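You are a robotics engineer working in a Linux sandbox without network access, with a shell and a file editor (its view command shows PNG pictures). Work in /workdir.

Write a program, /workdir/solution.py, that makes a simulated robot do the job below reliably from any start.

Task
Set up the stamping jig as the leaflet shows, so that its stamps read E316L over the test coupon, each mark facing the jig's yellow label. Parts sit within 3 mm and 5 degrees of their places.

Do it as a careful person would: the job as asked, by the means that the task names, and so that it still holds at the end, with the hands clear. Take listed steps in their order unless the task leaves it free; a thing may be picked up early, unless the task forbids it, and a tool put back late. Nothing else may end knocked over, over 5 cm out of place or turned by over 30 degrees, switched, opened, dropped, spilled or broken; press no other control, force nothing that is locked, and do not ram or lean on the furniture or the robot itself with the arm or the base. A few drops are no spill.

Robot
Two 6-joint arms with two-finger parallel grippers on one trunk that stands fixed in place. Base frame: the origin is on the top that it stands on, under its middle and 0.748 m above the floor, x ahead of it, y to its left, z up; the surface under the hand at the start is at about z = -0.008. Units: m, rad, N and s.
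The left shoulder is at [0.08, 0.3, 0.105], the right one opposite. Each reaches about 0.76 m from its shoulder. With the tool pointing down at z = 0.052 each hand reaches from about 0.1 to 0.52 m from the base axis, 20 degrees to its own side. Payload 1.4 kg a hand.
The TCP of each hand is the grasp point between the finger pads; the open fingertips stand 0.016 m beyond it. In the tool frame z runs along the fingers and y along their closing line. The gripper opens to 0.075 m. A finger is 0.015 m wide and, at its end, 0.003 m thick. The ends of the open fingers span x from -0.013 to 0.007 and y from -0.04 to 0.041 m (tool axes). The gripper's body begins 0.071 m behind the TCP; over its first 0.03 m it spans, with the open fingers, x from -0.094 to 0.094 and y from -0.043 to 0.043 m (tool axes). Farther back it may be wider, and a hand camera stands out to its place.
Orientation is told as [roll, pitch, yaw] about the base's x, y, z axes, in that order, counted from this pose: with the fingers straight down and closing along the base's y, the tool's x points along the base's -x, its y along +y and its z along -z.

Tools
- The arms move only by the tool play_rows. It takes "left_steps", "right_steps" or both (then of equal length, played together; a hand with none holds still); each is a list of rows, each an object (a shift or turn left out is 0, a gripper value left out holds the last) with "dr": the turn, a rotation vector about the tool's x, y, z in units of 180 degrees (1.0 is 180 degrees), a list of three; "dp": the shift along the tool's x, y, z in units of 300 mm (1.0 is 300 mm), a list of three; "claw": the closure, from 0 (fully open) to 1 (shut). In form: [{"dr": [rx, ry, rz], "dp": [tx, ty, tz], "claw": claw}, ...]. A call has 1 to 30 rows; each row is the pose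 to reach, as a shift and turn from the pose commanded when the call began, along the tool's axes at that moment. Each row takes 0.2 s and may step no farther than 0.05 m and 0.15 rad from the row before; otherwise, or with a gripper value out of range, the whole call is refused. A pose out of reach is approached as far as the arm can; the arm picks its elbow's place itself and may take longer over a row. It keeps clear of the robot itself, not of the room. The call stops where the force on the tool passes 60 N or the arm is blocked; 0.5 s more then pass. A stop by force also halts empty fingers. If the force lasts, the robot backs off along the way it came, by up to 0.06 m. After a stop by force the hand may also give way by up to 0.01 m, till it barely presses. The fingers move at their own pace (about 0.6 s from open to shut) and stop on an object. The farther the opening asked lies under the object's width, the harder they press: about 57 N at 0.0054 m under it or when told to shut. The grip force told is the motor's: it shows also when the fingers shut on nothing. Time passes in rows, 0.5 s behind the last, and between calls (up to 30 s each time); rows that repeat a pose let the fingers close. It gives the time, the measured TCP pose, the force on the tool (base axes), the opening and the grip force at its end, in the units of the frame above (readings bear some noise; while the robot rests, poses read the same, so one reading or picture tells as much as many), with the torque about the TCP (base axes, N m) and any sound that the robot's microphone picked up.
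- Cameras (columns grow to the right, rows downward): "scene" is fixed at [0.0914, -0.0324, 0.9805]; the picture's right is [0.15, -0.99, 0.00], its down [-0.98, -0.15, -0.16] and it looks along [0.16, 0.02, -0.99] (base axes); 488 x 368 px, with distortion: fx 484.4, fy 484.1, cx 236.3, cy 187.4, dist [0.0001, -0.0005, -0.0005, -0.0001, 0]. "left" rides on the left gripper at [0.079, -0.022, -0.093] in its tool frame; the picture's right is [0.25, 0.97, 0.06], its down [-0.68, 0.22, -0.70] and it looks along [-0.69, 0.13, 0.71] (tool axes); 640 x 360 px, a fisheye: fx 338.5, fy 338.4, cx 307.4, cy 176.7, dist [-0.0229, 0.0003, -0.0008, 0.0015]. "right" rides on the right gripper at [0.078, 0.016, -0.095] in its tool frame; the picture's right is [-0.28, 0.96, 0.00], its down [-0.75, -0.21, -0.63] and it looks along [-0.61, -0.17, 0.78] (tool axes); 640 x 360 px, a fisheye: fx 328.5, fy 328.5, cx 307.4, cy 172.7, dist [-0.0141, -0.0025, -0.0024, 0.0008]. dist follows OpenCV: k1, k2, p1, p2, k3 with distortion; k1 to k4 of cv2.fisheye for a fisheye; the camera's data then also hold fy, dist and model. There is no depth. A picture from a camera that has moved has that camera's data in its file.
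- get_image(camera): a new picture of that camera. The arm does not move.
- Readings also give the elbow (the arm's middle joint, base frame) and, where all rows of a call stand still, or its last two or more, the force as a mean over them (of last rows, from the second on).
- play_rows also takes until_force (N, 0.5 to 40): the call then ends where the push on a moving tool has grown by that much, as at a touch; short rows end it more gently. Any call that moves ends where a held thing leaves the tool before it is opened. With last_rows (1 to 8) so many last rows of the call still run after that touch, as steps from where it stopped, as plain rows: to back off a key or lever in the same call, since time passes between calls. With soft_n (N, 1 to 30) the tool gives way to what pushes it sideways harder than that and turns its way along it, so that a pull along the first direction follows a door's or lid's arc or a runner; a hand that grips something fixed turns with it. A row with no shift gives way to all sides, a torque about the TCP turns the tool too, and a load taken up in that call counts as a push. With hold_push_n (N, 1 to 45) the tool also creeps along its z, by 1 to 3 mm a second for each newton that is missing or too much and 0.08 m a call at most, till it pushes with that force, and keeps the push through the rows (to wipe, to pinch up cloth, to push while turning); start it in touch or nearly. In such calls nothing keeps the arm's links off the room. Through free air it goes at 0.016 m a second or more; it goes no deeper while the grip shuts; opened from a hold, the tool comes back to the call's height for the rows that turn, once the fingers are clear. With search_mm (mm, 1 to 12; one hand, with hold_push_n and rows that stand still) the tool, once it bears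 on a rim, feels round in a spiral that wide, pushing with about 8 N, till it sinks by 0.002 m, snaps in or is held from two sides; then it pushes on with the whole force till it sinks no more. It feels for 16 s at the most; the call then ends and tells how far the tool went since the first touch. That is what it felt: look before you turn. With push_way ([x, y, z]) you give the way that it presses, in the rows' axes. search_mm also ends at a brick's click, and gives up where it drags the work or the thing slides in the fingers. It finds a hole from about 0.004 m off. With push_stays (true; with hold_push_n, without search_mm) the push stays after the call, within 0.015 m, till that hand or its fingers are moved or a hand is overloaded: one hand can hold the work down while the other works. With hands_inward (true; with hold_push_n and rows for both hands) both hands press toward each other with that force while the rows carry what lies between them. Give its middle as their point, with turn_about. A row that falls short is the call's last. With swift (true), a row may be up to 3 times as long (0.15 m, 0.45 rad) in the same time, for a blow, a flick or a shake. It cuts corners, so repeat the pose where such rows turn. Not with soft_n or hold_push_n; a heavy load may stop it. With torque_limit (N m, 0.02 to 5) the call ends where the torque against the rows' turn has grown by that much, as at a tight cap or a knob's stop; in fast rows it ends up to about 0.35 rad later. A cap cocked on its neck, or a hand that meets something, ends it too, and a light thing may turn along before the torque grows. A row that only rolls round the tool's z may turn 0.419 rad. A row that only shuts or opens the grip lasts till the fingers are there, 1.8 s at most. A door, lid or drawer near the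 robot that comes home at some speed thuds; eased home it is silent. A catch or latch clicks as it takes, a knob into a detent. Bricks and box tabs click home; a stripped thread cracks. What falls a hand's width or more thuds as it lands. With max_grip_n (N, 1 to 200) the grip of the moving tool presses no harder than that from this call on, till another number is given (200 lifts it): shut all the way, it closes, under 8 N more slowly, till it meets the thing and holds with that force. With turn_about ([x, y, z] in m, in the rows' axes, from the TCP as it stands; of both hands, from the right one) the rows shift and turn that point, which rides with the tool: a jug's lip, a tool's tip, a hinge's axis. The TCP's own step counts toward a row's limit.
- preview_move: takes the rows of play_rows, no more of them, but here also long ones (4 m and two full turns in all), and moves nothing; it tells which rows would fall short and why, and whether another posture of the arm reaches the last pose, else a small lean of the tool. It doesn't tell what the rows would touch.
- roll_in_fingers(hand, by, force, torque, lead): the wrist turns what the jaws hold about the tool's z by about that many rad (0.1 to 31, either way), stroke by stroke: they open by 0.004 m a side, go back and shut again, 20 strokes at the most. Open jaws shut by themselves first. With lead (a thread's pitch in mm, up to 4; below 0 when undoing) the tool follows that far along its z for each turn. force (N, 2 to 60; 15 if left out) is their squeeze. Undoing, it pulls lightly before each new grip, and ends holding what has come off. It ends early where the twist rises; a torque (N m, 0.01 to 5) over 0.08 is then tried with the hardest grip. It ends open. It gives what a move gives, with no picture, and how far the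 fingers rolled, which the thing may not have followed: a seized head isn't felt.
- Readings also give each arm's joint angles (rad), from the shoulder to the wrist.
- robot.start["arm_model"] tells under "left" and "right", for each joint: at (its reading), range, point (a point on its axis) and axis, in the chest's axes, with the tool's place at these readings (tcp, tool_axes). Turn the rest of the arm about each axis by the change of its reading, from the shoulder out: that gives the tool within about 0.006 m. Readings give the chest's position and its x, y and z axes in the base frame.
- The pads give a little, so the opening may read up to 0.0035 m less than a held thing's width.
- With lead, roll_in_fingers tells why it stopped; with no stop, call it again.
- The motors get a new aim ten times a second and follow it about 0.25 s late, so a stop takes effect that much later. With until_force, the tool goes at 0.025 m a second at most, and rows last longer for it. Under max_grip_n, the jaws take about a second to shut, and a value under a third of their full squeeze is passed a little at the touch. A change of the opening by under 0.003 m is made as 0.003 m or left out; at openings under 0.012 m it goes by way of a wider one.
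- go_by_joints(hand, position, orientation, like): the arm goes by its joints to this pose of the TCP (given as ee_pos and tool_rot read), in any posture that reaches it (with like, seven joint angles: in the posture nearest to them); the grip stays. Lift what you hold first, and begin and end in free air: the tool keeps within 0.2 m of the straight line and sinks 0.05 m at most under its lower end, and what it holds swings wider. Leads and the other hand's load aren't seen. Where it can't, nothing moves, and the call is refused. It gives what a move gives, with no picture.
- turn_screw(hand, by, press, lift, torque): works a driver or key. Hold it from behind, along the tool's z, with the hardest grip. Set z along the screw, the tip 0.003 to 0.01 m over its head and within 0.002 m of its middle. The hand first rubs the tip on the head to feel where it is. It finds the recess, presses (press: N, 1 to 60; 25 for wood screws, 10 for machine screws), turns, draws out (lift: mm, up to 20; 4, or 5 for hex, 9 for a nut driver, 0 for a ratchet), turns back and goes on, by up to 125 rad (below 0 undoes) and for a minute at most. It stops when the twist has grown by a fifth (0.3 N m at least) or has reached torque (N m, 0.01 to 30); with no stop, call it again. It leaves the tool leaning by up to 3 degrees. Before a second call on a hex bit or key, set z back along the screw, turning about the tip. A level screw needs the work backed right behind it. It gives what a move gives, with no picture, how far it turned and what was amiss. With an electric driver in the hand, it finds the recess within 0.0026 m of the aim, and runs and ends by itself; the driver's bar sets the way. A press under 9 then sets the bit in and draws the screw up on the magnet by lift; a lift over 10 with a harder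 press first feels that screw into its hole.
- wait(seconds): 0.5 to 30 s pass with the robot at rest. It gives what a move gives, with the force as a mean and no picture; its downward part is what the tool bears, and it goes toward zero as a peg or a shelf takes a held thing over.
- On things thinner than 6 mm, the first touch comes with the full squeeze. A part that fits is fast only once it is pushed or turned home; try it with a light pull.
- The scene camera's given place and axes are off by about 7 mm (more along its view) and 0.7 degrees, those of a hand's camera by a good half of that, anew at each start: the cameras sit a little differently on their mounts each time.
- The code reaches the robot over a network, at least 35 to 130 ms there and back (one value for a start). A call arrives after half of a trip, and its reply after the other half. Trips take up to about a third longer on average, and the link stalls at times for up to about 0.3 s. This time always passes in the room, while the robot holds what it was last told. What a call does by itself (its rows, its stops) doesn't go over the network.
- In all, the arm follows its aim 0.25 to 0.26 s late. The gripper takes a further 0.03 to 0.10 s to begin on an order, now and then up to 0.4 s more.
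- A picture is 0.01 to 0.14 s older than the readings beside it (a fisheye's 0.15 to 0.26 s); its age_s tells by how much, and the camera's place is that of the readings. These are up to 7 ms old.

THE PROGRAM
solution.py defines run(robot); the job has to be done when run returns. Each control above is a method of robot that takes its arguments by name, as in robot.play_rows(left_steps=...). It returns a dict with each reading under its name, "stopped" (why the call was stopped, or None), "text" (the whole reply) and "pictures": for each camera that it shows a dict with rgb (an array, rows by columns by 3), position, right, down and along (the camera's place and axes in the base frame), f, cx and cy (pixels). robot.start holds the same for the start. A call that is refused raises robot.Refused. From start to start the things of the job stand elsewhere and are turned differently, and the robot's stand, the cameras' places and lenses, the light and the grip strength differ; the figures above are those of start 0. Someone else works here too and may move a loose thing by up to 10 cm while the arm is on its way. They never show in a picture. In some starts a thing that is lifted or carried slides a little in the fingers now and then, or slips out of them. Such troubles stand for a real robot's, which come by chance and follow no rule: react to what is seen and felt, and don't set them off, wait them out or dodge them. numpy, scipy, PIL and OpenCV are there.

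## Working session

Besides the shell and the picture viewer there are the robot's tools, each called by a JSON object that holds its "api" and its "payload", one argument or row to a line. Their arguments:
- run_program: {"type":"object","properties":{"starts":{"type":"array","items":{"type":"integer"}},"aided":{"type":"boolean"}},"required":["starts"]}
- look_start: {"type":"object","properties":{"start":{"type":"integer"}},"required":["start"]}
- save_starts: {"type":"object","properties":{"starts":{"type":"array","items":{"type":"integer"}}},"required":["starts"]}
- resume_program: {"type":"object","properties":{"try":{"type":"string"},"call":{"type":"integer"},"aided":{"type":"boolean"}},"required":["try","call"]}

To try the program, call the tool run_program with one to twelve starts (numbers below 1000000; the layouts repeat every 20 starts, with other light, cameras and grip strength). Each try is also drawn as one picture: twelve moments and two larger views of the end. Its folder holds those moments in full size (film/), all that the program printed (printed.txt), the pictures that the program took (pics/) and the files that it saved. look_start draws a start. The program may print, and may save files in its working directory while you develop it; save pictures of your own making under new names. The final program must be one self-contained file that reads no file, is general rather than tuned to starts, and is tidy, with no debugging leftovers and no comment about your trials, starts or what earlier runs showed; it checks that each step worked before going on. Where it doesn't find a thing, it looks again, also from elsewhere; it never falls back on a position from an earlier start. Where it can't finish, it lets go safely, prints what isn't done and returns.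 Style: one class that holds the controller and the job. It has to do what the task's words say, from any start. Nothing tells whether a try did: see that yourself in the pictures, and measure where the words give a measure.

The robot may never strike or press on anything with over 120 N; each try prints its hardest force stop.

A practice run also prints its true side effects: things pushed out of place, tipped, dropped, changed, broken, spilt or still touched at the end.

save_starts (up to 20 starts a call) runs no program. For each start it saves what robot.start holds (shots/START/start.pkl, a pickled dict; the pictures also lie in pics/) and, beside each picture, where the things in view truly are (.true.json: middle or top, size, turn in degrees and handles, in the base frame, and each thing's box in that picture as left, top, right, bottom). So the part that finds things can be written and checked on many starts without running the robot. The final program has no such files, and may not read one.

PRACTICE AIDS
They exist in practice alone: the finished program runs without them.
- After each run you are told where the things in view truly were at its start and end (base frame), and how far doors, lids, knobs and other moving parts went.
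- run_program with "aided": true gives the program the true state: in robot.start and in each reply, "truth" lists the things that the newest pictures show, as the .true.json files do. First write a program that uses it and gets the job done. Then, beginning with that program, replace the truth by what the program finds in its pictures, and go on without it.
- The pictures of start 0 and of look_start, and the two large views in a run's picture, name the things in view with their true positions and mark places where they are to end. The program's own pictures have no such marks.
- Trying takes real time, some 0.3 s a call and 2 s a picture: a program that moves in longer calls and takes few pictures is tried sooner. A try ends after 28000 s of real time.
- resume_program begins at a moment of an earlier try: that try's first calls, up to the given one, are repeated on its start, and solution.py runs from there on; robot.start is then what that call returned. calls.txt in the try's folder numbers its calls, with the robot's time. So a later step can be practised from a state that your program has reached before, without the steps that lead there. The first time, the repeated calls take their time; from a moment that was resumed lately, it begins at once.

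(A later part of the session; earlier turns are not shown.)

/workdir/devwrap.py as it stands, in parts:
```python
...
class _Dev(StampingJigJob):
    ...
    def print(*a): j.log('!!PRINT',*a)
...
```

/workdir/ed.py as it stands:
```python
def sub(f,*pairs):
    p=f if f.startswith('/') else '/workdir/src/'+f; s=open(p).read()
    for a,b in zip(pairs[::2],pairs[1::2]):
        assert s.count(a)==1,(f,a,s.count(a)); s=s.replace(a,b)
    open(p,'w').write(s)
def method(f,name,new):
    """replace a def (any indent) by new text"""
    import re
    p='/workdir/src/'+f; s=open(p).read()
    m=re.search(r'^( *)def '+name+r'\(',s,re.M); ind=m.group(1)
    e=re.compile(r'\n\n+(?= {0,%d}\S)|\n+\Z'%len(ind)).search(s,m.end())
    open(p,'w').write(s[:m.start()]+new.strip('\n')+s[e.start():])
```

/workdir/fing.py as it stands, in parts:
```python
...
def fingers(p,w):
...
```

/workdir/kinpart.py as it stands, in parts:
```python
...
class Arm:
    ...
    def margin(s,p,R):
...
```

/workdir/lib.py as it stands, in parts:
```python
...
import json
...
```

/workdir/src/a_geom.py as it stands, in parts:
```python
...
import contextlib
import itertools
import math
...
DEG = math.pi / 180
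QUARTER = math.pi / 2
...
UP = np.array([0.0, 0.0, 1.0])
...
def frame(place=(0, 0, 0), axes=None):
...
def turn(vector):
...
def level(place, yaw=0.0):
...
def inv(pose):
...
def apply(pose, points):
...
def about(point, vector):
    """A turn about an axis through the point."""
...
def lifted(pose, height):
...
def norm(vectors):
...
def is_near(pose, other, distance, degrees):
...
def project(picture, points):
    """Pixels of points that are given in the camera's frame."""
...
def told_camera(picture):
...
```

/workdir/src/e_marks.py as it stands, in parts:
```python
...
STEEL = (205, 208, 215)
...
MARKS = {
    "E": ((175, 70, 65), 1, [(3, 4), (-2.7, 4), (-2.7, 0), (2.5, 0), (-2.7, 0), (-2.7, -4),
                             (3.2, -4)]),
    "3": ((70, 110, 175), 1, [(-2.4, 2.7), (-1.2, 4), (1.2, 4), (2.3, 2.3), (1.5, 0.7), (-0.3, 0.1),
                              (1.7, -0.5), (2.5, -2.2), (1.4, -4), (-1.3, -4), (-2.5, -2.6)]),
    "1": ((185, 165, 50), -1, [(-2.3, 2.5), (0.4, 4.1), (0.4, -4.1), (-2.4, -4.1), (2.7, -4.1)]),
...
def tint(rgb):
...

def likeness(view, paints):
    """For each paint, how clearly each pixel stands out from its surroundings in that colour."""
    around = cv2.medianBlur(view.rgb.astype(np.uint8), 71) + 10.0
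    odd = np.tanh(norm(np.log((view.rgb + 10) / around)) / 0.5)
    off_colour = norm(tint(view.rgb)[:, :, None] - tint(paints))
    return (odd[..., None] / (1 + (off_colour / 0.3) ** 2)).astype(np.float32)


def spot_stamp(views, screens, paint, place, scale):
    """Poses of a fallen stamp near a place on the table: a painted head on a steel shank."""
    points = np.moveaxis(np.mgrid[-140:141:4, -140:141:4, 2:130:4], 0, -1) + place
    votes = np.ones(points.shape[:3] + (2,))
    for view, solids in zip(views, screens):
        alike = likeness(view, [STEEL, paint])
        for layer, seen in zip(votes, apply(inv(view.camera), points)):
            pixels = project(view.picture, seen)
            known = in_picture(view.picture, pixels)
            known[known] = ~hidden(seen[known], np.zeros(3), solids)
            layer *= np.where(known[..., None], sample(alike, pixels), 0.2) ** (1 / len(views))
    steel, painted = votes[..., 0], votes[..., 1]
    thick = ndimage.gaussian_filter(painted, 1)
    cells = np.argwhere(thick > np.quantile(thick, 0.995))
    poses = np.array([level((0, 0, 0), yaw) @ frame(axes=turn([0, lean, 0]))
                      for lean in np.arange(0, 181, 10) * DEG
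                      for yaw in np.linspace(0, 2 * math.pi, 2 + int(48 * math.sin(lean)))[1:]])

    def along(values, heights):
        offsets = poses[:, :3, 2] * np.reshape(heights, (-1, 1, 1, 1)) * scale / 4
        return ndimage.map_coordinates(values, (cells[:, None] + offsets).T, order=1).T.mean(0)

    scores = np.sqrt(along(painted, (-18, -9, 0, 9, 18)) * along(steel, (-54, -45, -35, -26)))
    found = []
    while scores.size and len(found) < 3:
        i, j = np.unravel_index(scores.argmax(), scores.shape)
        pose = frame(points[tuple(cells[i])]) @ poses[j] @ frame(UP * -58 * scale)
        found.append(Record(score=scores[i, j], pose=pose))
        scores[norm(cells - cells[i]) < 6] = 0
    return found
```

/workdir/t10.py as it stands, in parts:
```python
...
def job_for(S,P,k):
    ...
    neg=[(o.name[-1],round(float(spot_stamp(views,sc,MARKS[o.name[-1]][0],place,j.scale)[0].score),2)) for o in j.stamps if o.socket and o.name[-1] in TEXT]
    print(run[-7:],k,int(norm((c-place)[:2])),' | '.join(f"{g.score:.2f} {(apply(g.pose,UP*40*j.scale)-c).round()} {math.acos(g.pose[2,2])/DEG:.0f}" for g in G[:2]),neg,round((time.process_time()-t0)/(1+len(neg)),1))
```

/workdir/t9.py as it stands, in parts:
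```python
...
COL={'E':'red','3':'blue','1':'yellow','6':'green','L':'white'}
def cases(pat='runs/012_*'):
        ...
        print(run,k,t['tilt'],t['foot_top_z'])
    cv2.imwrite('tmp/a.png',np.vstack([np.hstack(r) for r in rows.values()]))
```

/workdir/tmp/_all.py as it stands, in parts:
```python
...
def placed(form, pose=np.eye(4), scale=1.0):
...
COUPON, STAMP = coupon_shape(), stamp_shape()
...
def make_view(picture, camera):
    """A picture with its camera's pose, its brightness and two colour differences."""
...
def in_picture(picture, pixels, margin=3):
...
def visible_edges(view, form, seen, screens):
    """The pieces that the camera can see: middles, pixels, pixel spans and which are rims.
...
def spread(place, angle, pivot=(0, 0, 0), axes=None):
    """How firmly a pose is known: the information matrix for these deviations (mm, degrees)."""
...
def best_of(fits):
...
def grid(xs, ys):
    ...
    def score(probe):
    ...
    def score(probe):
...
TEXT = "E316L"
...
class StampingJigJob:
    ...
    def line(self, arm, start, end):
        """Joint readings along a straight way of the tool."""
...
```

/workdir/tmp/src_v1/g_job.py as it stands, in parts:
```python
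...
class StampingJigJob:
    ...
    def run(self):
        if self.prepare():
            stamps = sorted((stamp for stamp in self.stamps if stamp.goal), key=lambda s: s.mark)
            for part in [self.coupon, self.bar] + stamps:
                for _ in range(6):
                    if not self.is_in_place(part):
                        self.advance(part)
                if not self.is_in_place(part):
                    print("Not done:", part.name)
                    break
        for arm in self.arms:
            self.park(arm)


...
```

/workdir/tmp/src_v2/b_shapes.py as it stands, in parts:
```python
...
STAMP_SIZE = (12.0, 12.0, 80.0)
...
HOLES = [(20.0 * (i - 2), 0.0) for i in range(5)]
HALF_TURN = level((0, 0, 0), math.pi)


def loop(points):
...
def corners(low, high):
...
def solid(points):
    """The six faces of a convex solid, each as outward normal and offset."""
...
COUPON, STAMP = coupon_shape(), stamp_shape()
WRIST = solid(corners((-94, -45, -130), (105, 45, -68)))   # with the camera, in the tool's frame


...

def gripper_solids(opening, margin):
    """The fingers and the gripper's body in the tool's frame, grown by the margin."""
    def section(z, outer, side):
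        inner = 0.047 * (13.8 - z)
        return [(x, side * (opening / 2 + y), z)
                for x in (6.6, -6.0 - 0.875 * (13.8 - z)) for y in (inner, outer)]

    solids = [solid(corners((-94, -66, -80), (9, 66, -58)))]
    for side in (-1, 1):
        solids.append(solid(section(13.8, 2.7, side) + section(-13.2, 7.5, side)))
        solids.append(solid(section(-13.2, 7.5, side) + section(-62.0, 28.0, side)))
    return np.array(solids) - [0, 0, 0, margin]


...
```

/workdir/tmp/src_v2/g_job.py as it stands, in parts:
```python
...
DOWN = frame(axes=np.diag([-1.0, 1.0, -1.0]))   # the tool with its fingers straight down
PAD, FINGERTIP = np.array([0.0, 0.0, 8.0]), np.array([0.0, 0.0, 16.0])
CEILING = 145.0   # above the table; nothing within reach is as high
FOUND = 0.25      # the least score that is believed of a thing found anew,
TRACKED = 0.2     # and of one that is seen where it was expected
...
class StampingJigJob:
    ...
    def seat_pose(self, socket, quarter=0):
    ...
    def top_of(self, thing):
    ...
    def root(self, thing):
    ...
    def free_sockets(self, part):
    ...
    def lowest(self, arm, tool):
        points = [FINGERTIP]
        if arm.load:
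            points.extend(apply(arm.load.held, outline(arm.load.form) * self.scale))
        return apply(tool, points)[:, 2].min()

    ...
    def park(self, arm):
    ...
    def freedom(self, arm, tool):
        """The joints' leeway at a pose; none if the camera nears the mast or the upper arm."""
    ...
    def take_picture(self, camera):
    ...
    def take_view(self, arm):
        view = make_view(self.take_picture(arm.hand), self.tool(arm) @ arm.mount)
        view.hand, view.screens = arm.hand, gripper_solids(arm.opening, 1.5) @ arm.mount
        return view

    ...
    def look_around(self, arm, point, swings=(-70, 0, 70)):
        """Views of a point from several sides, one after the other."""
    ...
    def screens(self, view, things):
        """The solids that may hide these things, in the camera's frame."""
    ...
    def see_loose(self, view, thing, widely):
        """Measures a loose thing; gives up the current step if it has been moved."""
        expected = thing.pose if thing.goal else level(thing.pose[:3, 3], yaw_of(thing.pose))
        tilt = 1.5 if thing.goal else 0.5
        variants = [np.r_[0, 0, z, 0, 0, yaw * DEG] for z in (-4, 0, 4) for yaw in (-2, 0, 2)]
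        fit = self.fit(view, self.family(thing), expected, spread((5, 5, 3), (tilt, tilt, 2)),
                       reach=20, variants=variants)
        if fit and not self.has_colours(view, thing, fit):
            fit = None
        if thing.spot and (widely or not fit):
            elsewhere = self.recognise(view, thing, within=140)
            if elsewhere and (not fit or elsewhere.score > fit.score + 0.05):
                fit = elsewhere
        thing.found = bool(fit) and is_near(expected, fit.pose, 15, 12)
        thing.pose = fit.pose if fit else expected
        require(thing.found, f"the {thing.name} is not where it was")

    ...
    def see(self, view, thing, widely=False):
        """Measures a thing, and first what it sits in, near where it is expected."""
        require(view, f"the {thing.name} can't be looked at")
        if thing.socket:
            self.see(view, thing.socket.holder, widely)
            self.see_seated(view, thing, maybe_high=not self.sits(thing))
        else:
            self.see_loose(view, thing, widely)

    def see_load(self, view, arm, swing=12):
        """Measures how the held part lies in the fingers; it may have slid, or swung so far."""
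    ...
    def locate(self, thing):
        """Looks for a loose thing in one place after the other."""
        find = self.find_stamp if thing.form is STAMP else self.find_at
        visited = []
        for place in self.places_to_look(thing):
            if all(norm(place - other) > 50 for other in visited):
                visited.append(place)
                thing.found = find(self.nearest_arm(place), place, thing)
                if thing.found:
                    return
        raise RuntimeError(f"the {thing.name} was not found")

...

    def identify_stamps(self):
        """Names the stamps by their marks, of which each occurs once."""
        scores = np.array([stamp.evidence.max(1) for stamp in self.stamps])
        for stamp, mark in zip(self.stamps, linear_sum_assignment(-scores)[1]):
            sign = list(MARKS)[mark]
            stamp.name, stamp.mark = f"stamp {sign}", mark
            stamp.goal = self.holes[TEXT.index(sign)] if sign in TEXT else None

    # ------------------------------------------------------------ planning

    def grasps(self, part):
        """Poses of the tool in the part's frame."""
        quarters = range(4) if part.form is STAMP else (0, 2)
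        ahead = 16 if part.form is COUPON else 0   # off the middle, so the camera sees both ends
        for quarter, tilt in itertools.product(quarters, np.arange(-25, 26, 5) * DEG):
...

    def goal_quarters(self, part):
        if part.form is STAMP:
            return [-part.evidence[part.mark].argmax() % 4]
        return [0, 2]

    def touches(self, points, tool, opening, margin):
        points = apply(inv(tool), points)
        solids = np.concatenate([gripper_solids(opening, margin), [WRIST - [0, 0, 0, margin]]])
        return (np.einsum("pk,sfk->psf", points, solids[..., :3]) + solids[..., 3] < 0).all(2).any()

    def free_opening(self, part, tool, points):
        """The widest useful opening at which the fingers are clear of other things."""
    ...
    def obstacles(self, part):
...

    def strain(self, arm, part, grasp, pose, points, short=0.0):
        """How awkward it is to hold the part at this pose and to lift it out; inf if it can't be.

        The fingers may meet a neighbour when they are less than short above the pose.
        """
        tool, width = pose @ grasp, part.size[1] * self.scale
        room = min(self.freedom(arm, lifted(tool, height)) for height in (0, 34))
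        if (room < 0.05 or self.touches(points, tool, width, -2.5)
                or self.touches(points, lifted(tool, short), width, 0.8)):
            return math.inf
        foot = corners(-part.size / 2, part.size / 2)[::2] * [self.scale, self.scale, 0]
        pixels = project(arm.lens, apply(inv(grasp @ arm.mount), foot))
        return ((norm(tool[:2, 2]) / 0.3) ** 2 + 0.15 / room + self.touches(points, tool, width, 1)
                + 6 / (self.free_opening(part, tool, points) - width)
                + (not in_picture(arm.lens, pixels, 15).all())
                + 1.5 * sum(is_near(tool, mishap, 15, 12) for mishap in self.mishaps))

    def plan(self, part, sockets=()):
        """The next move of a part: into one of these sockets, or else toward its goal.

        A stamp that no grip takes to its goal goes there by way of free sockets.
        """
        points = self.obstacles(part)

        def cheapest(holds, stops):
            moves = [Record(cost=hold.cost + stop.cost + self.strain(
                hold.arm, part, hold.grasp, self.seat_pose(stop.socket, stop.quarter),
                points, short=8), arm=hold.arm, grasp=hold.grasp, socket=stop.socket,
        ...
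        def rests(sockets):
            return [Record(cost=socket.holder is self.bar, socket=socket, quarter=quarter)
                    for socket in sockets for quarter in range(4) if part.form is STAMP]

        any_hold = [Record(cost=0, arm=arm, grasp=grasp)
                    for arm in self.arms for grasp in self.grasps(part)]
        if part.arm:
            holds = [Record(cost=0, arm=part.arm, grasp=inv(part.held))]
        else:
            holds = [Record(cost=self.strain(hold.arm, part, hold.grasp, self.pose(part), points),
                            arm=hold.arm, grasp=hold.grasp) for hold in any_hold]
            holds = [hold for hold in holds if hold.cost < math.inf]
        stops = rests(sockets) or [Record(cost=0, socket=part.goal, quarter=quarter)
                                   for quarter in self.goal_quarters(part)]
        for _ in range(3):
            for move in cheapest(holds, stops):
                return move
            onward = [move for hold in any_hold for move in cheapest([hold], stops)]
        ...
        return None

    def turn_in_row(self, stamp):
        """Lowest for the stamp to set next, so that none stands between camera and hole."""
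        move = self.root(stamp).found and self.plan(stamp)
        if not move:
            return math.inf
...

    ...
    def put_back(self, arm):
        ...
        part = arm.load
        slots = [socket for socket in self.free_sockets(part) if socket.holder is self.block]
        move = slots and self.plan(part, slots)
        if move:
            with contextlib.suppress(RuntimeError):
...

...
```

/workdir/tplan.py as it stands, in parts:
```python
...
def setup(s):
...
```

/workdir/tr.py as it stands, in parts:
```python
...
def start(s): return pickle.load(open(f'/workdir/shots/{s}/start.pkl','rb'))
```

```bash
cd /workdir && python3 - <<'EOF'
from ed import *
sub('e_marks.py','len(found) < 3','len(found) < 6')
method('g_job.py','find_stamp','''
    def fit_in_views(self, views, stamp, pose):
        """Fits a loose stamp to one view after the other; the last round gives the score."""
        middle = UP * stamp.size * self.scale / 2
        prior, scores = spread(4, (8, 8, 12), middle), []
        for view in views * 2:
            fit = self.fit(view, [stamp], pose, prior, reach=8)
            scores.append(fit.score if fit else 0.1)
            if fit:
                pose = fit.pose
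                prior = inv(inv(prior + fit.firmness) + inv(spread(0.8, 0.7, middle)))
        return Record(pose=pose, merit=np.mean(scores[len(views):]))

    def find_stamp(self, arm, place, stamp):
        return False
''')
EOF
cat > t11.py <<'EOF'
from t10 import *
from multiprocessing import Pool
def one(a):
    run,k,ns,S,P=a
    j,views,st=job_for(S,P,k); t=S[-1]['truth'][COL[k]+' stamp']; c=np.array(t['centre'])*1000
    t0=time.process_time(); place=np.r_[st.pose[:2,3],j.table]; sc=[j.screens(v,[st]) for v in views]
    others=np.array([S[-1]['truth'][COL[o.name[-1]]+' stamp']['centre'] for o in j.stamps if not o.socket])*1000
    def go(k):
        out=[]
        for g in spot_stamp(views,sc,MARKS[k][0],place,j.scale):
            f=best_of(j.fit_in_views(views,st,g.pose@level((0,0,0),r*DEG)) for r in(0,30,-30)); f.col=g.score; out.append(f)
        return sorted(out,key=lambda f:-f.merit*f.col)
    G=go(k); dt=time.process_time()-t0
    neg=[]
    for o in j.stamps:
        if o.socket and o.name[-1] in '1L':
            neg+=[f'{o.name[-1]} {g.col:.2f} {g.merit:.2f}' for g in go(o.name[-1]) if norm(others-apply(g.pose,UP*40)).min()>40][:1]
    return ' '.join(map(str,(run[-7:],k,' | '.join(f"{g.col:.2f} {g.merit:.2f} {(apply(g.pose,UP*40*j.scale)-c).round()} {np.degrees(np.arcsin(g.pose[2,1:3])).round()}" for g in G[:2]),neg,round(dt,1))))
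if __name__=='__main__':
    for l in Pool(4).imap(one,list(cases())): print(l)
EOF
nproc; python3 t11.py
```

```text
2
_start0 3 0.85 0.28 [ 6. -1.  0.] [-62.  -6.] | 0.41 0.27 [27.  8. -1.] [-63.  -1.] ['L 0.54 0.20', '1 0.45 0.27'] 4.7
_start0 E 0.56 0.33 [ 4. -5. -4.] [25.  0.] | 0.48 0.23 [ 6. -6.  8.] [-19.  23.] ['L 0.63 0.29', '1 0.42 0.28'] 5.0
_start0 L 0.68 0.40 [ 9.  1. -1.] [31. -1.] | 0.68 0.40 [ 9.  2. -1.] [-31.   1.] ['1 0.37 0.19'] 4.7
_start0 6 0.69 0.38 [ 3. -3. -4.] [ 6. -1.] | 0.43 0.37 [48. 83.  8.] [ 21. -14.] ['1 0.47 0.19'] 4.5
_start0 1 0.77 0.36 [ 7. -0. -2.] [-25.   0.] | 0.43 0.23 [29. 31. 15.] [  9. -53.] [] 4.8
start12 6 0.74 0.36 [ 3.  3. -0.] [12. -3.] | 0.54 0.26 [2. 3. 5.] [11. 19.] ['1 0.41 0.20', 'L 0.51 0.14'] 4.8
start12 1 0.72 0.31 [2. 4. 1.] [3. 1.] | 0.53 0.23 [ 2.  2. 12.] [27. 40.] ['L 0.51 0.27'] 4.7
start12 E 0.52 0.23 [-2.  2.  2.] [  1. -61.] | 0.39 0.14 [-13.  -0.  -9.] [23. 44.] ['L 0.46 0.18'] 4.3
start12 L 0.66 0.24 [216. 148.  54.] [-46. -16.] | 0.58 0.27 [ 5.  6. 12.] [-6.  1.] [] 4.7
start12 3 0.40 0.30 [ 6.  1. 11.] [ 8. 29.] | 0.38 0.28 [ 8. -2.  8.] [13. -2.] [] 2.4
_start2 3 0.57 0.44 [1. 0. 5.] [ 22. -17.] | 0.41 0.34 [22. -1.  0.] [22. -9.] ['1 0.32 0.28', 'L 0.66 0.21'] 4.3
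_start2 6 0.54 0.37 [ 3. -3. -1.] [-1. -0.] | 0.50 0.21 [180.  49.  -1.] [ -0. -52.] ['1 0.34 0.39', 'L 0.79 0.25'] 4.6
_start2 E 0.46 0.40 [ 2. -3.  2.] [12. -2.] | 0.38 0.29 [-1. 20. 43.] [-18.  65.] ['1 0.31 0.35', 'L 0.63 0.27'] 4.2
_start2 1 0.37 0.35 [152.  55.  24.] [59. -3.] | 0.24 0.21 [ 17. -10.  17.] [-40.  23.] ['L 0.59 0.20'] 2.7
_start2 L 0.64 0.21 [105. -29.  35.] [-8. 29.] | 0.64 0.21 [101. -29.  36.] [  8. -26.] [] 4.3
_start5 L 0.82 0.35 [ 9.  1. -1.] [1. 2.] | 0.81 0.33 [ 9.  1. -1.] [-1. -2.] ['1 0.54 0.34'] 4.5
_start5 3 0.48 0.42 [ 8.  1. -0.] [3. 0.] | 0.29 0.22 [149. 268. 116.] [11.  3.] ['1 0.53 0.33'] 4.5
_start5 E 0.48 0.40 [ 9. -2.  3.] [13. -8.] | 0.34 0.29 [10. 13.  8.] [13.  7.] ['1 0.39 0.30'] 4.3
_start5 1 0.48 0.36 [10. -2. -0.] [-11.  -3.] | 0.58 0.29 [ 44. 140.  25.] [20.  0.] [] 4.4
_start5 6 0.74 0.39 [ 8. -0.  1.] [-6. -1.] | 0.55 0.39 [ -9. 131.   9.] [-13.  -0.] [] 4.4
```

```bash
cd /workdir && cat > t12.py <<'EOF'
from t10 import *
def crop(j,v,st,pose,size=130,src=170):
    im=v.picture['rgb'][...,::-1].copy(); seen=inv(v.camera)@pose
    m,px,sp,_=visible_edges(v,placed(STAMP,scale=j.scale),seen,j.screens(v,[st]))
    z=2; im=cv2.resize(im,None,fx=z,fy=z,interpolation=cv2.INTER_CUBIC)
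    for p,s in zip(px,sp): cv2.line(im,*[tuple(int(x) for x in ((p+k*s+.5)*z-.5)*16) for k in(-.25,.25)],(255,0,255),1,cv2.LINE_AA,4)
    c=project(v.picture,apply(seen,UP*40))*z
    return cv2.resize(cv2.getRectSubPix(im,(src*z,src*z),tuple(map(float,c))),(size,size),interpolation=cv2.INTER_AREA)
if __name__=='__main__':
  ims=[]
  for run,k,ns,S,P in cases():
    j,views,st=job_for(S,P,k)
    if not any(o.socket and o.name[-1]=='L' for o in j.stamps) and k!='L': continue
    place=np.r_[st.pose[:2,3],j.table]; sc=[j.screens(v,[st]) for v in views]
    others=np.array([S[-1]['truth'][COL[o.name[-1]]+' stamp']['centre'] for o in j.stamps if not o.socket])*1000
    g=next(g for g in spot_stamp(views,sc,MARKS['L'][0],place,j.scale) if norm(others-apply(g.pose,UP*40)).min()>40)
    im=np.hstack([crop(j,v,st,g.pose) for v in views]); cv2.putText(im,f'{g.score:.2f}',(3,14),0,.5,(0,0,255)); ims.append(im)
  ims=ims[:12]
  cv2.imwrite('tmp/a.png',np.vstack([np.hstack(ims[i:i+4]) for i in range(0,12,4)]))
EOF
python3 t12.py
```

```text
Traceback (most recent call last):
  File "/workdir/t12.py", line 16, in <module>
    g=next(g for g in spot_stamp(views,sc,MARKS['L'][0],place,j.scale) if norm(others-apply(g.pose,UP*40)).min()>40)
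StopIteration
```

View /workdir/tmp/a.png

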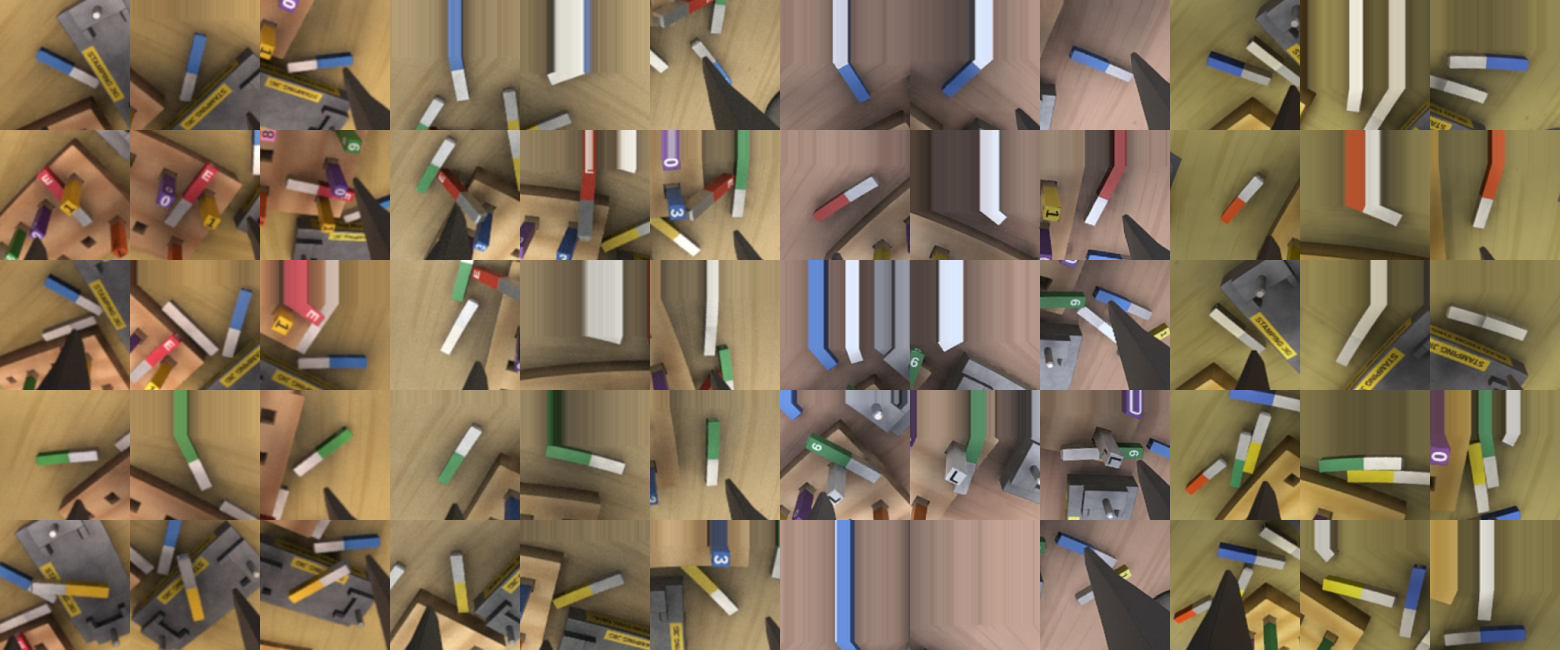

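```bash
cd /workdir && sed -i 's/    g=next(g for g in \(.*\))$/    g=next((g for g in \1),None)\n    if not g: continue/' t12.py && python3 t12.py && echo ok
```

```text
ok
```

View /workdir/tmp/a.png

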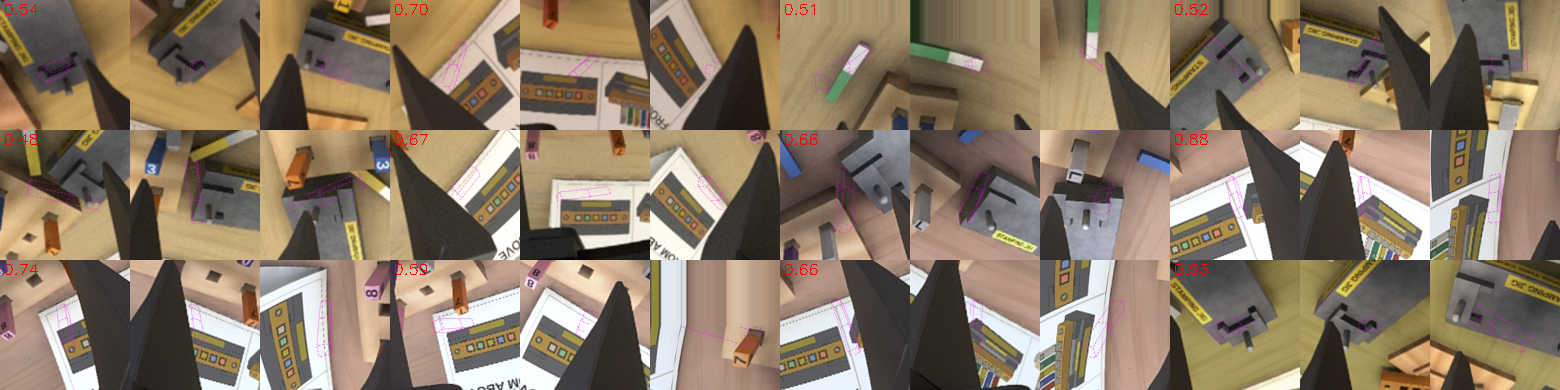

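```bash
cd /workdir && python3 - <<'EOF'
from ed import *
method('e_marks.py','likeness','''
def likeness(view, paint):
    """How clearly each pixel belongs to a narrow streak of this paint."""
    bright = view.rgb.max(2) / np.median(view.rgb.max(2)) * 200 / max(paint)
    alike = np.minimum(bright / 0.9, 1) / (1 + (norm(tint(view.rgb) - tint(paint)) / 0.3) ** 3)
    around = cv2.medianBlur((alike * 255).astype(np.uint8), 71) / 255
    return np.clip((alike - around) / (1.1 - around), 0.01, 1).astype(np.float32)
''')
sub('e_marks.py','likeness(view, [STEEL, paint])','np.dstack([likeness(view, STEEL), likeness(view, paint)])')
sub('g_job.py','spread(4, (8, 8, 12), middle)','spread(3, (6, 6, 1), middle)','spread(0.8, 0.7, middle)','spread(0.8, (0.7, 0.7, 0.2), middle)')
EOF
sed -i 's/for r in(0,30,-30)/for r in(0,)/' t11.py; python3 t11.py
```

```text
_start0 3 0.80 0.37 [ 6.  0. -4.] [ 1. -2.] | 0.00 0.10 [-30. -15. -25.] [ 0. 90.] ['L 0.41 0.16', '1 0.56 0.18'] 2.9
_start0 E 0.57 0.27 [ 4. -4. -6.] [-0.  0.] | 0.32 0.15 [  6.  -3. -13.] [ -2. -39.] ['L 0.65 0.16', '1 0.39 0.19'] 2.9
_start0 L 0.69 0.24 [ 5.  2. -1.] [ 3. -3.] | 0.67 0.23 [ 5.  2. -1.] [-2.  3.] ['1 0.53 0.14'] 2.9
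_start0 6 0.76 0.33 [ 3. -3. -4.] [ 1. -1.] | 0.28 0.18 [-11. -18.  -6.] [ 2. -6.] ['1 0.38 0.30'] 2.4
_start0 1 0.71 0.30 [ 7.  1. -4.] [-1.  1.] | 0.35 0.17 [  3.  -2. -10.] [ -0. -36.] [] 2.5
start12 6 0.82 0.33 [ 2.  3. -1.] [ 1. -2.] | 0.35 0.29 [ 10. -19.  -0.] [1. 1.] ['1 0.23 0.18', 'L 0.35 0.15'] 2.7
start12 1 0.71 0.30 [ 2.  5. -1.] [ 1. -1.] | 0.36 0.24 [23. 45. 22.] [-1.  3.] ['L 0.34 0.24'] 2.6
start12 E 0.46 0.18 [ 3. -1.  3.] [ -2. -50.] | 0.25 0.19 [ -4.   0. -16.] [  1. -64.] ['L 0.32 0.14'] 2.5
start12 L 0.53 0.24 [4. 2. 8.] [  1. -13.] | 0.52 0.22 [ 4.  9. 12.] [-0. -6.] [] 2.8
start12 3 0.37 0.26 [ 2.  3. 10.] [ 4. 19.] | 0.30 0.21 [16. -7.  1.] [ -3. -13.] [] 1.9
_start2 3 0.56 0.48 [ 3. -1.  2.] [ 1. -1.] | 0.34 0.31 [-19.   2.   2.] [0. 2.] ['1 0.23 0.20', 'L 0.40 0.16'] 2.5
_start2 6 0.56 0.37 [ 3. -3. -1.] [-0. -0.] | 0.34 0.17 [  5.   0. -11.] [ -6. -35.] ['1 0.29 0.10', 'L 0.61 0.16'] 2.5
_start2 E 0.50 0.34 [ 2. -4.  1.] [ 0. -2.] | 0.35 0.15 [-3. 17. 36.] [-1. 64.] ['1 0.25 0.18', 'L 0.52 0.29'] 2.1
_start2 1 0.30 0.21 [151.  54.  23.] [ 1. -5.] | 0.23 0.15 [15. -3. 12.] [-0. 24.] ['L 0.45 0.14'] 1.8
_start2 L 0.44 0.16 [227.  -3.  87.] [  1. -70.] | 0.47 0.10 [205. -79.  39.] [  0. -40.] [] 2.2
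_start5 L 0.80 0.34 [ 9.  1. -1.] [0. 2.] | 0.77 0.33 [ 9.  1. -1.] [-0. -2.] ['1 0.71 0.16'] 3.0
_start5 3 0.47 0.39 [ 8.  1. -1.] [1. 1.] | 0.21 0.18 [124. 259. 116.] [-0.  1.] ['1 0.66 0.19'] 2.5
_start5 E 0.22 0.21 [167.  14.  32.] [-0. 90.] | 0.00 0.25 [168.  14.  40.] [ 0. 90.] ['1 0.35 0.10'] 2.3
_start5 1 0.70 0.19 [ 42. 142.  26.] [ 0. -0.] | 0.47 0.26 [ 8. -1.  4.] [ 0. -7.] [] 2.6
_start5 6 0.78 0.37 [9. 0. 1.] [ 1. -2.] | 0.59 0.20 [11. -2. 18.] [-1. 32.] [] 2.4
```

```bash
cd /workdir && cat > t13.py <<'EOF'
from t12 import *
ims=[]
C=list(cases())
for i in map(int,sys.argv[1:]):
    run,k,ns,S,P=C[i]
    j,views,st=job_for(S,P,k)
    place=np.r_[st.pose[:2,3],j.table]; sc=[j.screens(v,[st]) for v in views]
    g=spot_stamp(views,sc,MARKS[k][0],place,j.scale)[0]; f=j.fit_in_views(views,st,g.pose)
    fs=[j.fit(v,[st],f.pose,spread(2,(2,2,.5),UP*40),least=-1,reach=8) for v in views]
    print(k,[x and (round(float(x.score),2),(x.pose-f.pose)[:3,3].round(1)) for x in fs])
    ims.append(np.hstack([crop(j,v,st,(x or f).pose,260,120) for v,x in zip(views,fs)]))
cv2.imwrite('tmp/a.png',np.vstack([np.hstack(ims[i:i+2]) for i in range(0,len(ims),2)]))
EOF
python3 t13.py 0 1 2 4 6 7
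```

```text
3 [(0.4, array([ 0. , -0.1,  0.2])), (0.37, array([-0.5,  0.8,  1.3])), (0.34, array([ 0.4, -1.2, -1. ]))]
E [(0.24, array([-0.5, -0.2, -0.3])), (0.23, array([0.2, 0.9, 0.8])), (0.24, array([-0.2, -0.7, -0.3]))]
L [(0.35, array([-0.4,  0.1, -0. ])), (0.3, array([0. , 0. , 0.3])), (0.39, array([ 3.6, -1.5, -1.3]))]
1 [(0.3, array([-0.7,  0.3,  0.8])), (0.35, array([-0.4,  0.6,  0.6])), (0.28, array([ 0.5, -0.5,  0.1]))]
1 [(0.38, array([-0.1,  1.8,  0.7])), (0.32, array([-0.7,  0.6,  1.1])), (0.27, array([ 0.6, -1. ,  0.8]))]
E [(0.35, array([ 0.7, -0. , -0. ])), (0.23, array([-2.9,  3.4, -0.4])), (0.28, array([ 4.7, -1. , -1.1]))]
```

View /workdir/tmp/a.png

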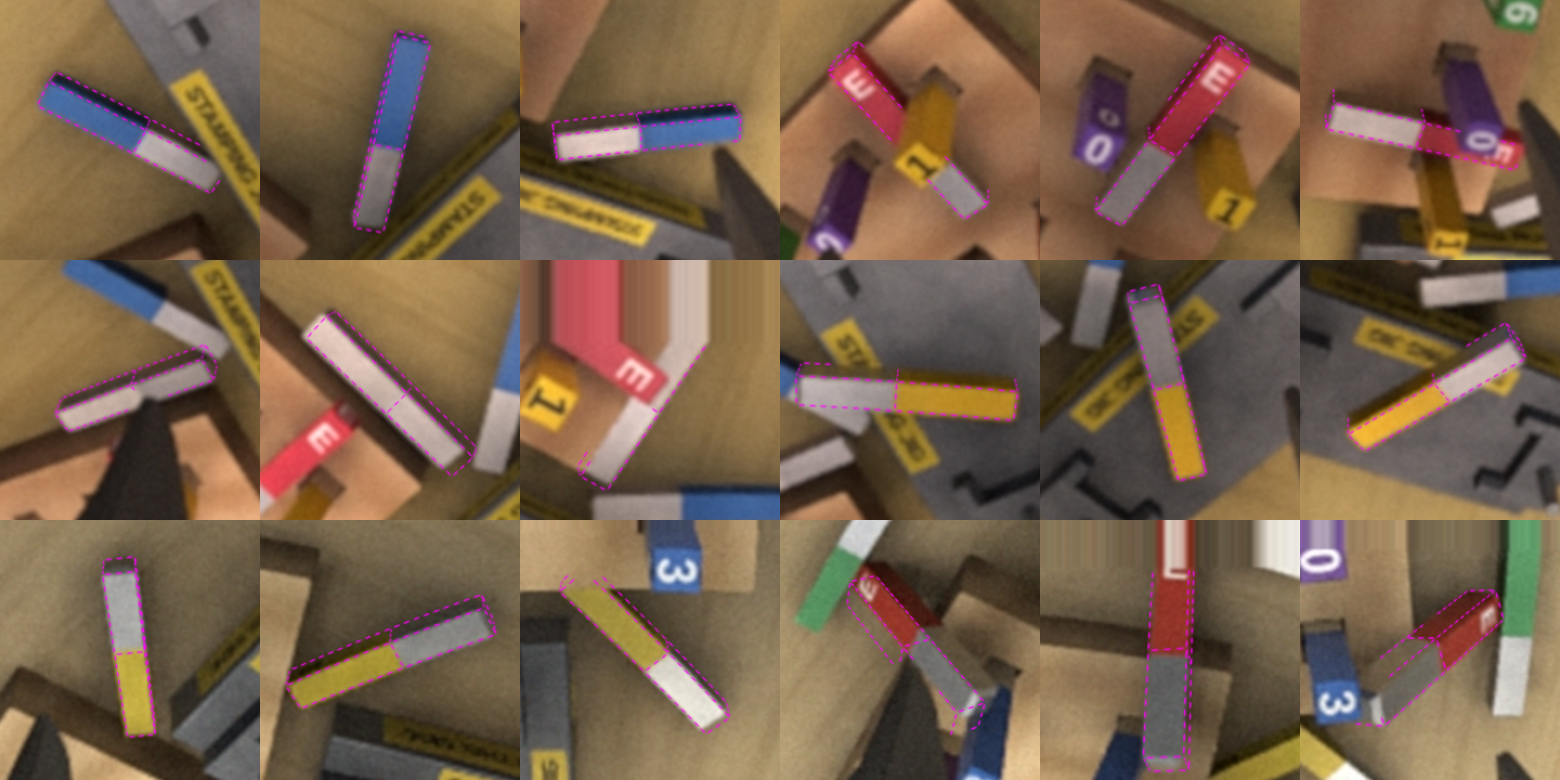

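```bash
cd /workdir && python3 - <<'EOF'
from ed import *
sub('a_geom.py','import itertools','import functools\nimport itertools')
sub('b_shapes.py','WRIST = solid(corners((-94, -45, -130), (105, 45, -68)))   # with the camera, in the tool\'s frame\n','',
'HALF_TURN = level((0, 0, 0), math.pi)\n','HALF_TURN = level((0, 0, 0), math.pi)\nEND_OVER_END = about(UP * STAMP_SIZE / 2, (math.pi, 0, 0))\n')
method('b_shapes.py','gripper_solids','''
def hand_corners(opening):
    """The corners of the wrist with its camera, the gripper's body and the fingers."""
    def section(z, outer, side):
        inner = 0.047 * (13.8 - z)
        return [(x, side * (opening / 2 + y), z)
                for x in (6.6, -6.0 - 0.875 * (13.8 - z)) for y in (inner, outer)]

    parts = [corners((-94, -45, -130), (105, 45, -68)), corners((-94, -66, -80), (9, 66, -58))]
    for side in (-1, 1):
        parts.append(section(13.8, 2.7, side) + section(-13.2, 7.5, side))
        parts.append(section(-13.2, 7.5, side) + section(-62.0, 28.0, side))
    return np.array(parts)


@functools.lru_cache
def hand_solids(opening, margin):
    """The same as solids in the tool's frame, grown by the margin."""
    return np.array([solid(part) for part in hand_corners(opening)]) - [0, 0, 0, margin]
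''')
sub('g_job.py','gripper_solids(arm.opening, 1.5) @ arm.mount','hand_solids(arm.opening, 1.5)[1:] @ arm.mount',
'''        points = [FINGERTIP]
''','''        points = [FINGERTIP, *hand_corners(0)[0]]
''')
method('g_job.py','touches','''
    def touches(self, points, tool, opening, margin):
        faces = hand_solids(opening, margin) @ inv(tool)
        return (faces[..., :3] @ points.T < -faces[..., 3:]).all(1).any()
''')
method('g_job.py','fit_in_views','''
    def fit_fallen(self, views, stamp, pose, deviations):
        """Fits a loose stamp to one view after the other; the second round gives the merit."""
        middle = UP * stamp.size * self.scale / 2
        prior, scores = spread(*deviations, middle), []
        for view in views * 2:
            fit = self.fit(view, [stamp], pose, prior, reach=8)
            scores.append(fit.score if fit else 0.1)
            if fit:
                pose = fit.pose
                prior = inv(inv(prior + fit.firmness) + inv(spread(1.2, (0.7, 0.7, 0.2), middle)))
        return Record(pose=pose, merit=np.mean(scores[len(views):]))
''')
method('g_job.py','find_stamp','''
    def recognise_stamp(self, views, stamp, place):
        """Sets the stamp's likeliest pose near a place; True if the views bear it out."""
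        screens = [self.screens(view, [stamp]) for view in views]
        paint = list(MARKS.values())[stamp.mark][0]
        fits = []
        for guess in spot_stamp(views, screens, paint, np.r_[place[:2], self.table], self.scale):
            leans = abs(guess.pose[2, 2]) > 0.25
            for roll in (0, 30, -30) if leans else (0,):
                fits.append(self.fit_fallen(views, stamp, guess.pose @ level((0, 0, 0), roll * DEG),
                                            (3, (6, 6, 6 if leans else 1))))
                fits[-1].colours = guess.score
        best = max(fits, key=lambda fit: fit.merit * fit.colours)
        stamp.pose = best.pose
        return best.merit > TRACKED and best.colours > 0.4

    def find_stamp(self, arm, place, stamp):
        """Looks for a fallen stamp around a place: in the free sockets, then lying or leaning."""
        for _ in range(2):
            views = list(self.look_around(arm, place))
            if len(views) < 2:
                return False
            for socket in self.free_sockets(stamp):
                fit = self.fit_fallen(views, stamp, self.seat_pose(socket), (1.5, (2, 2, 4)))
                if fit.merit > FOUND and is_near(self.seat_pose(socket), fit.pose, 5, 20):
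                    stamp.socket, stamp.seat = socket, socket.seat
                    return True
            likely = self.recognise_stamp(views, stamp, place)
            middle = (self.top_of(stamp) + stamp.pose[:3, 3]) / 2
            if norm(middle - place) < 45:
                return likely
            place = middle
        return False
''')
sub('g_job.py','''        else:
            self.see_loose(view, thing, widely)
''','''        elif thing.form is STAMP:
            thing.pose = self.fit_fallen([view], thing, thing.pose, (2, 1)).pose
        else:
            self.see_loose(view, thing, widely)
''','if thing.spot and (widely or not fit):','if widely or not fit:')
sub('e_marks.py','while scores.size and len(found) < 6:','for _ in range(6):','thick > np.quantile(thick, 0.995))','thick >= np.quantile(thick, 0.995))[:2000]')
EOF
grep -n "def places_to_look" -A32 src/g_job.py | head -5
```

```text
425:    def places_to_look(self, thing):
426-        """Where the thing was last, then what the scene camera suggests, then all the bench."""
427-        for hint in [thing] + [self.bar] * (thing is self.coupon):
428-            if hint.pose is not None:
429-                yield np.r_[hint.pose[:2, 3], self.table + 25]
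```

```bash
cd /workdir && python3 - <<'EOF'
from ed import *
method('g_job.py','places_to_look','''
    def scene_guesses(self, thing):
        """Places that the scene camera suggests, now and as things stood at first."""
        for arm in self.arms:
            self.park(arm)
        pictures = self.take_picture("scene"), self.robot.start["pictures"]["scene"]
        guesses = [self.guesses(make_view(picture, told_camera(picture)), thing)
                   for picture in pictures]
        poses = itertools.chain(*itertools.zip_longest(*guesses))
        return [pose[:2, 3] for pose in poses if pose is not None and pose[0, 3] < 520]

    def places_to_look(self, thing):
        """Where the thing was last, then what the scene camera suggests, then all the bench."""
        hints = [hint.pose[:2, 3] for hint in [thing] + [self.bar] * (thing is self.coupon)
                 if hint.pose is not None]
        yield from hints
        if thing.spot:
            yield from self.scene_guesses(thing)
        yield from sorted(grid((190, 330), (0, 150, 300, -150, -300)),
                          key=lambda place: sum(norm(hint - place) for hint in hints))
''')
sub('g_job.py','''            if all(norm(place - other) > 50 for other in visited):
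''','''            place = np.r_[place, self.table + 25]
            if all(norm(place - other) > 50 for other in visited):
''')
method('g_job.py','identify_stamps','''
    def identify_stamps(self):
        """Names the stamps by their marks, of which each occurs once; False if in doubt."""
        scores = np.array([stamp.evidence.max(1) for stamp in self.stamps])
        marks = linear_sum_assignment(-scores)[1]
        signs = [list(MARKS)[mark] for mark in marks]
        if any(sign in TEXT and row[mark] <= max(0, 0.9 * row.max())
               for sign, mark, row in zip(signs, marks, scores)):
            return False
        for stamp, mark, sign in zip(self.stamps, marks, signs):
            stamp.name, stamp.mark = f"stamp {sign}", mark
            stamp.goal = self.holes[TEXT.index(sign)] if sign in TEXT else None
        return True
''')
method('g_job.py','goal_quarters','''
    def cross_grasps(self):
        """Poses of the tool across a stamp, in the stamp's frame."""
        tilts = np.outer((-1, 1), (60, 75, 90, 105, 120)).ravel() * DEG
        for quarter, height, tilt in itertools.product(range(4), (12, 26, 40, 54, 68), tilts):
            yield (level(UP * height * self.scale, quarter * QUARTER) @ DOWN
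                   @ frame(axes=turn([0, tilt, 0]))
                   @ frame(-PAD - UP * (3 + 6 * abs(math.cos(tilt)))))

    def goal_quarters(self, part):
        """The quarter turns in which the part is right; none for a stamp that is unread."""
        if part.form is not STAMP:
            return [0, 2]
        return [-part.evidence[part.mark].argmax() % 4] if part.evidence.any() else []
''')
method('g_job.py','strain','''
    def strain(self, arm, part, grasp, pose, points, short=0.0):
        """How awkward it is to hold the part at this pose and to lift it out; inf if it can't be.

        The fingers may meet a neighbour when they are less than short above the pose.
        """
        tool, width = pose @ grasp, part.size[1] * self.scale
        lean = norm(tool[:3, 2] + UP)
        if lean > 0.9 or apply(tool, HAND_TIPS[1:])[:, 2].min() < self.table + 10:
            return math.inf
        room = min(self.freedom(arm, lifted(tool, height)) for height in (0, 34))
        mishaps = sum(is_near(tool, mishap, 15, 12) for mishap in self.mishaps)
        if (room < 0.05 or mishaps > 1 or self.touches(points, tool, width, -2.5)
                or self.touches(points, lifted(tool, short), width, 0.8)):
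            return math.inf
        foot = corners(-part.size / 2, part.size / 2)[::2] * [self.scale, self.scale, 0]
        pixels = project(arm.lens, apply(inv(grasp @ arm.mount), foot))
        return ((lean / 0.3) ** 2 + 0.15 / room + self.touches(points, tool, width, 1)
                + 6 / (self.free_opening(part, tool, points) - width)
                + (not in_picture(arm.lens, pixels, 15).all()) + 1.5 * mishaps)

    def holds(self, part, grasps, points):
        """The ways to take the part where it is."""
        holds = [Record(cost=self.strain(arm, part, grasp, self.pose(part), points),
                        arm=arm, grasp=grasp) for grasp in grasps for arm in self.arms]
        return [hold for hold in holds if hold.cost < math.inf]
''')
sub('g_job.py','points = [FINGERTIP, *hand_corners(0)[0]]','points = list(HAND_TIPS)',
'CEILING = 145.0','HAND_TIPS = np.vstack([FINGERTIP, hand_corners(0)[0]])   # one of them is the hand\'s lowest point\nCEILING = 145.0',
'''            holds = [Record(cost=self.strain(hold.arm, part, hold.grasp, self.pose(part), points),
                            arm=hold.arm, grasp=hold.grasp) for hold in any_hold]
            holds = [hold for hold in holds if hold.cost < math.inf]
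        stops = rests(sockets) or [Record(cost=0, socket=part.goal, quarter=quarter)
                                   for quarter in self.goal_quarters(part)]
''','''            holds = self.holds(part, self.grasps(part), points)
        goals = [Record(cost=0, socket=part.goal, quarter=quarter)
                 for quarter in self.goal_quarters(part)]
        if to_slot or not goals:
            slots = [socket for socket in self.free_sockets(part) if socket.holder is self.block]
            return next(iter(cheapest(holds, rests(slots))), None)
        stops = goals
''','''    def plan(self, part, sockets=()):
        """The next move of a part: into one of these sockets, or else toward its goal.
''','''    def plan(self, part, to_slot=False):
        """The next move of a part toward its goal; of an unread stamp, into a slot.
''','''    def turn_in_row(self, stamp):''','''    def plan_rescue(self, stamp):
        """The best hold across a fallen stamp, if possible one that leaves its head free."""
        holds = self.holds(stamp, self.cross_grasps(), self.obstacles(stamp))
        return min(holds, key=lambda hold: hold.cost + abs(hold.grasp[2, 3] - 30) / 12, default=None)

    def plan_meeting(self, giver, taker):
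        """Where and how the other hand can take a held stamp, if possible by its head."""
        stamp, meetings = giver.load, []
        held = inv(stamp.held)
        parts = apply(held, hand_corners(AJAR))
        points = np.linspace(parts[:, :, None], parts[:, None], 7).reshape(-1, 3)
        grasps = ([grasp for grasp in self.grasps(stamp) if not self.touches(points, grasp, AJAR, 8)]
                  or [grasp for grasp in self.cross_grasps()
                      if grasp[2, 3] < 35 and not self.touches(points, grasp, AJAR, 8)])
        across = [0, np.sign(taker.points[0, 1]), 0]
        for grasp in grasps:
            axes = Rotation.align_vectors([-UP, across], [(held + grasp)[:3, 2],
                                                          (held - grasp)[:3, 2]])[0].as_matrix()
            for ahead, yaw in itertools.product((260, 320, 380), np.arange(-45, 46, 15) * DEG):
                pose = level((ahead, 0, self.table + 225), yaw) @ frame(axes=axes) @ frame(-40 * UP)
                room = min(self.freedom(arm, pose @ tool @ frame(-back * UP))
                           for arm, tool in ((giver, held), (taker, grasp)) for back in (0, 70))
                meetings.append(Record(room=room, pose=pose, grasp=grasp))
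        return max((meeting for meeting in meetings if meeting.room > 0.05),
                   key=lambda meeting: meeting.room, default=None)

    def turn_in_row(self, stamp):''',
'''        move = self.root(stamp).found and self.plan(stamp)
''','''        move = self.root(stamp).found and self.plan(stamp)
''',
'''        slots = [socket for socket in self.free_sockets(part) if socket.holder is self.block]
        move = slots and self.plan(part, slots)
''','''        move = self.plan(part, to_slot=True)
''','FOUND = 0.25 ','AJAR = 34.0       # the fingers\' opening when a stamp goes from hand to hand\nFOUND = 0.25 ')
EOF
cat > t14.py <<'EOF'
from tplan import *
import warnings
j=setup(2); st=j.stamps[0]; st.socket=None; st.found=True
G=list(j.cross_grasps())[:50]
for giver,taker in (j.arms[::-1],):
    giver.load=st; st.arm=giver; t=time.time()
    for h in range(5):
        out=[]
        for g in G[h*10:h*10+10]:
            st.held=inv(g); m=j.plan_meeting(giver,taker)
            out.append('      none      ' if not m else f"{m.room:.2f} z{m.grasp[2,3]:3.0f} t{math.asin(m.grasp[2,0])/DEG:3.0f} a{math.acos(g[:3,2]@m.grasp[:3,2])/DEG:3.0f}")
        print(*out,sep='|')
    print(time.time()-t)
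EOF
python3 t14.py 2>&1 | tail -12
```

```text
/workdir/tmp/_all.py:1465: UserWarning: Optimal rotation is not uniquely or poorly defined for the given sets of vectors.
  axes = Rotation.align_vectors([-UP, across], [(held + grasp)[:3, 2],
      none      |0.23 z 77 t-25 a100|0.37 z 77 t-25 a115|0.51 z 77 t-25 a130|0.50 z 77 t-10 a130|      none      |0.14 z 77 t-25 a100|0.16 z 77 t-25 a115|0.27 z 77 t 25 a104|0.31 z 77 t 25 a117
      none      |0.23 z 77 t-25 a100|0.37 z 77 t-25 a115|0.51 z 77 t-25 a130|0.50 z 77 t-10 a130|      none      |0.11 z 77 t-25 a100|0.15 z 77 t 25 a 90|0.21 z 77 t 25 a104|0.31 z 77 t 25 a117
0.51 z 15 t-75 a135|0.27 z 12 t-90 a165|0.37 z 77 t-25 a115|0.51 z 77 t-25 a130|0.50 z 77 t-10 a130|0.30 z  5 t 60 a104|      none      |0.15 z 77 t 25 a 90|0.19 z 77 t 25 a104|0.28 z 77 t 25 a117
0.52 z 29 t-75 a135|0.39 z 15 t-75 a150|0.29 z 15 t-75 a165|0.25 z 77 t-25 a104|0.38 z 77 t 10 a119|0.35 z 19 t 60 a104|0.27 z 19 t 60 a 97|0.06 z 77 t 20 a 90|0.19 z 77 t 25 a104|0.22 z 77 t 25 a117
0.51 z 15 t-75 a135|0.53 z 19 t-60 a135|0.41 z 19 t-60 a150|0.32 z 19 t-60 a165|0.28 z 19 t-60 a180|0.33 z 19 t 60 a104|0.31 z 32 t 60 a 97|0.37 z 19 t 60 a150|0.51 z 19 t 60 a135|      none      
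22.433444023132324
```

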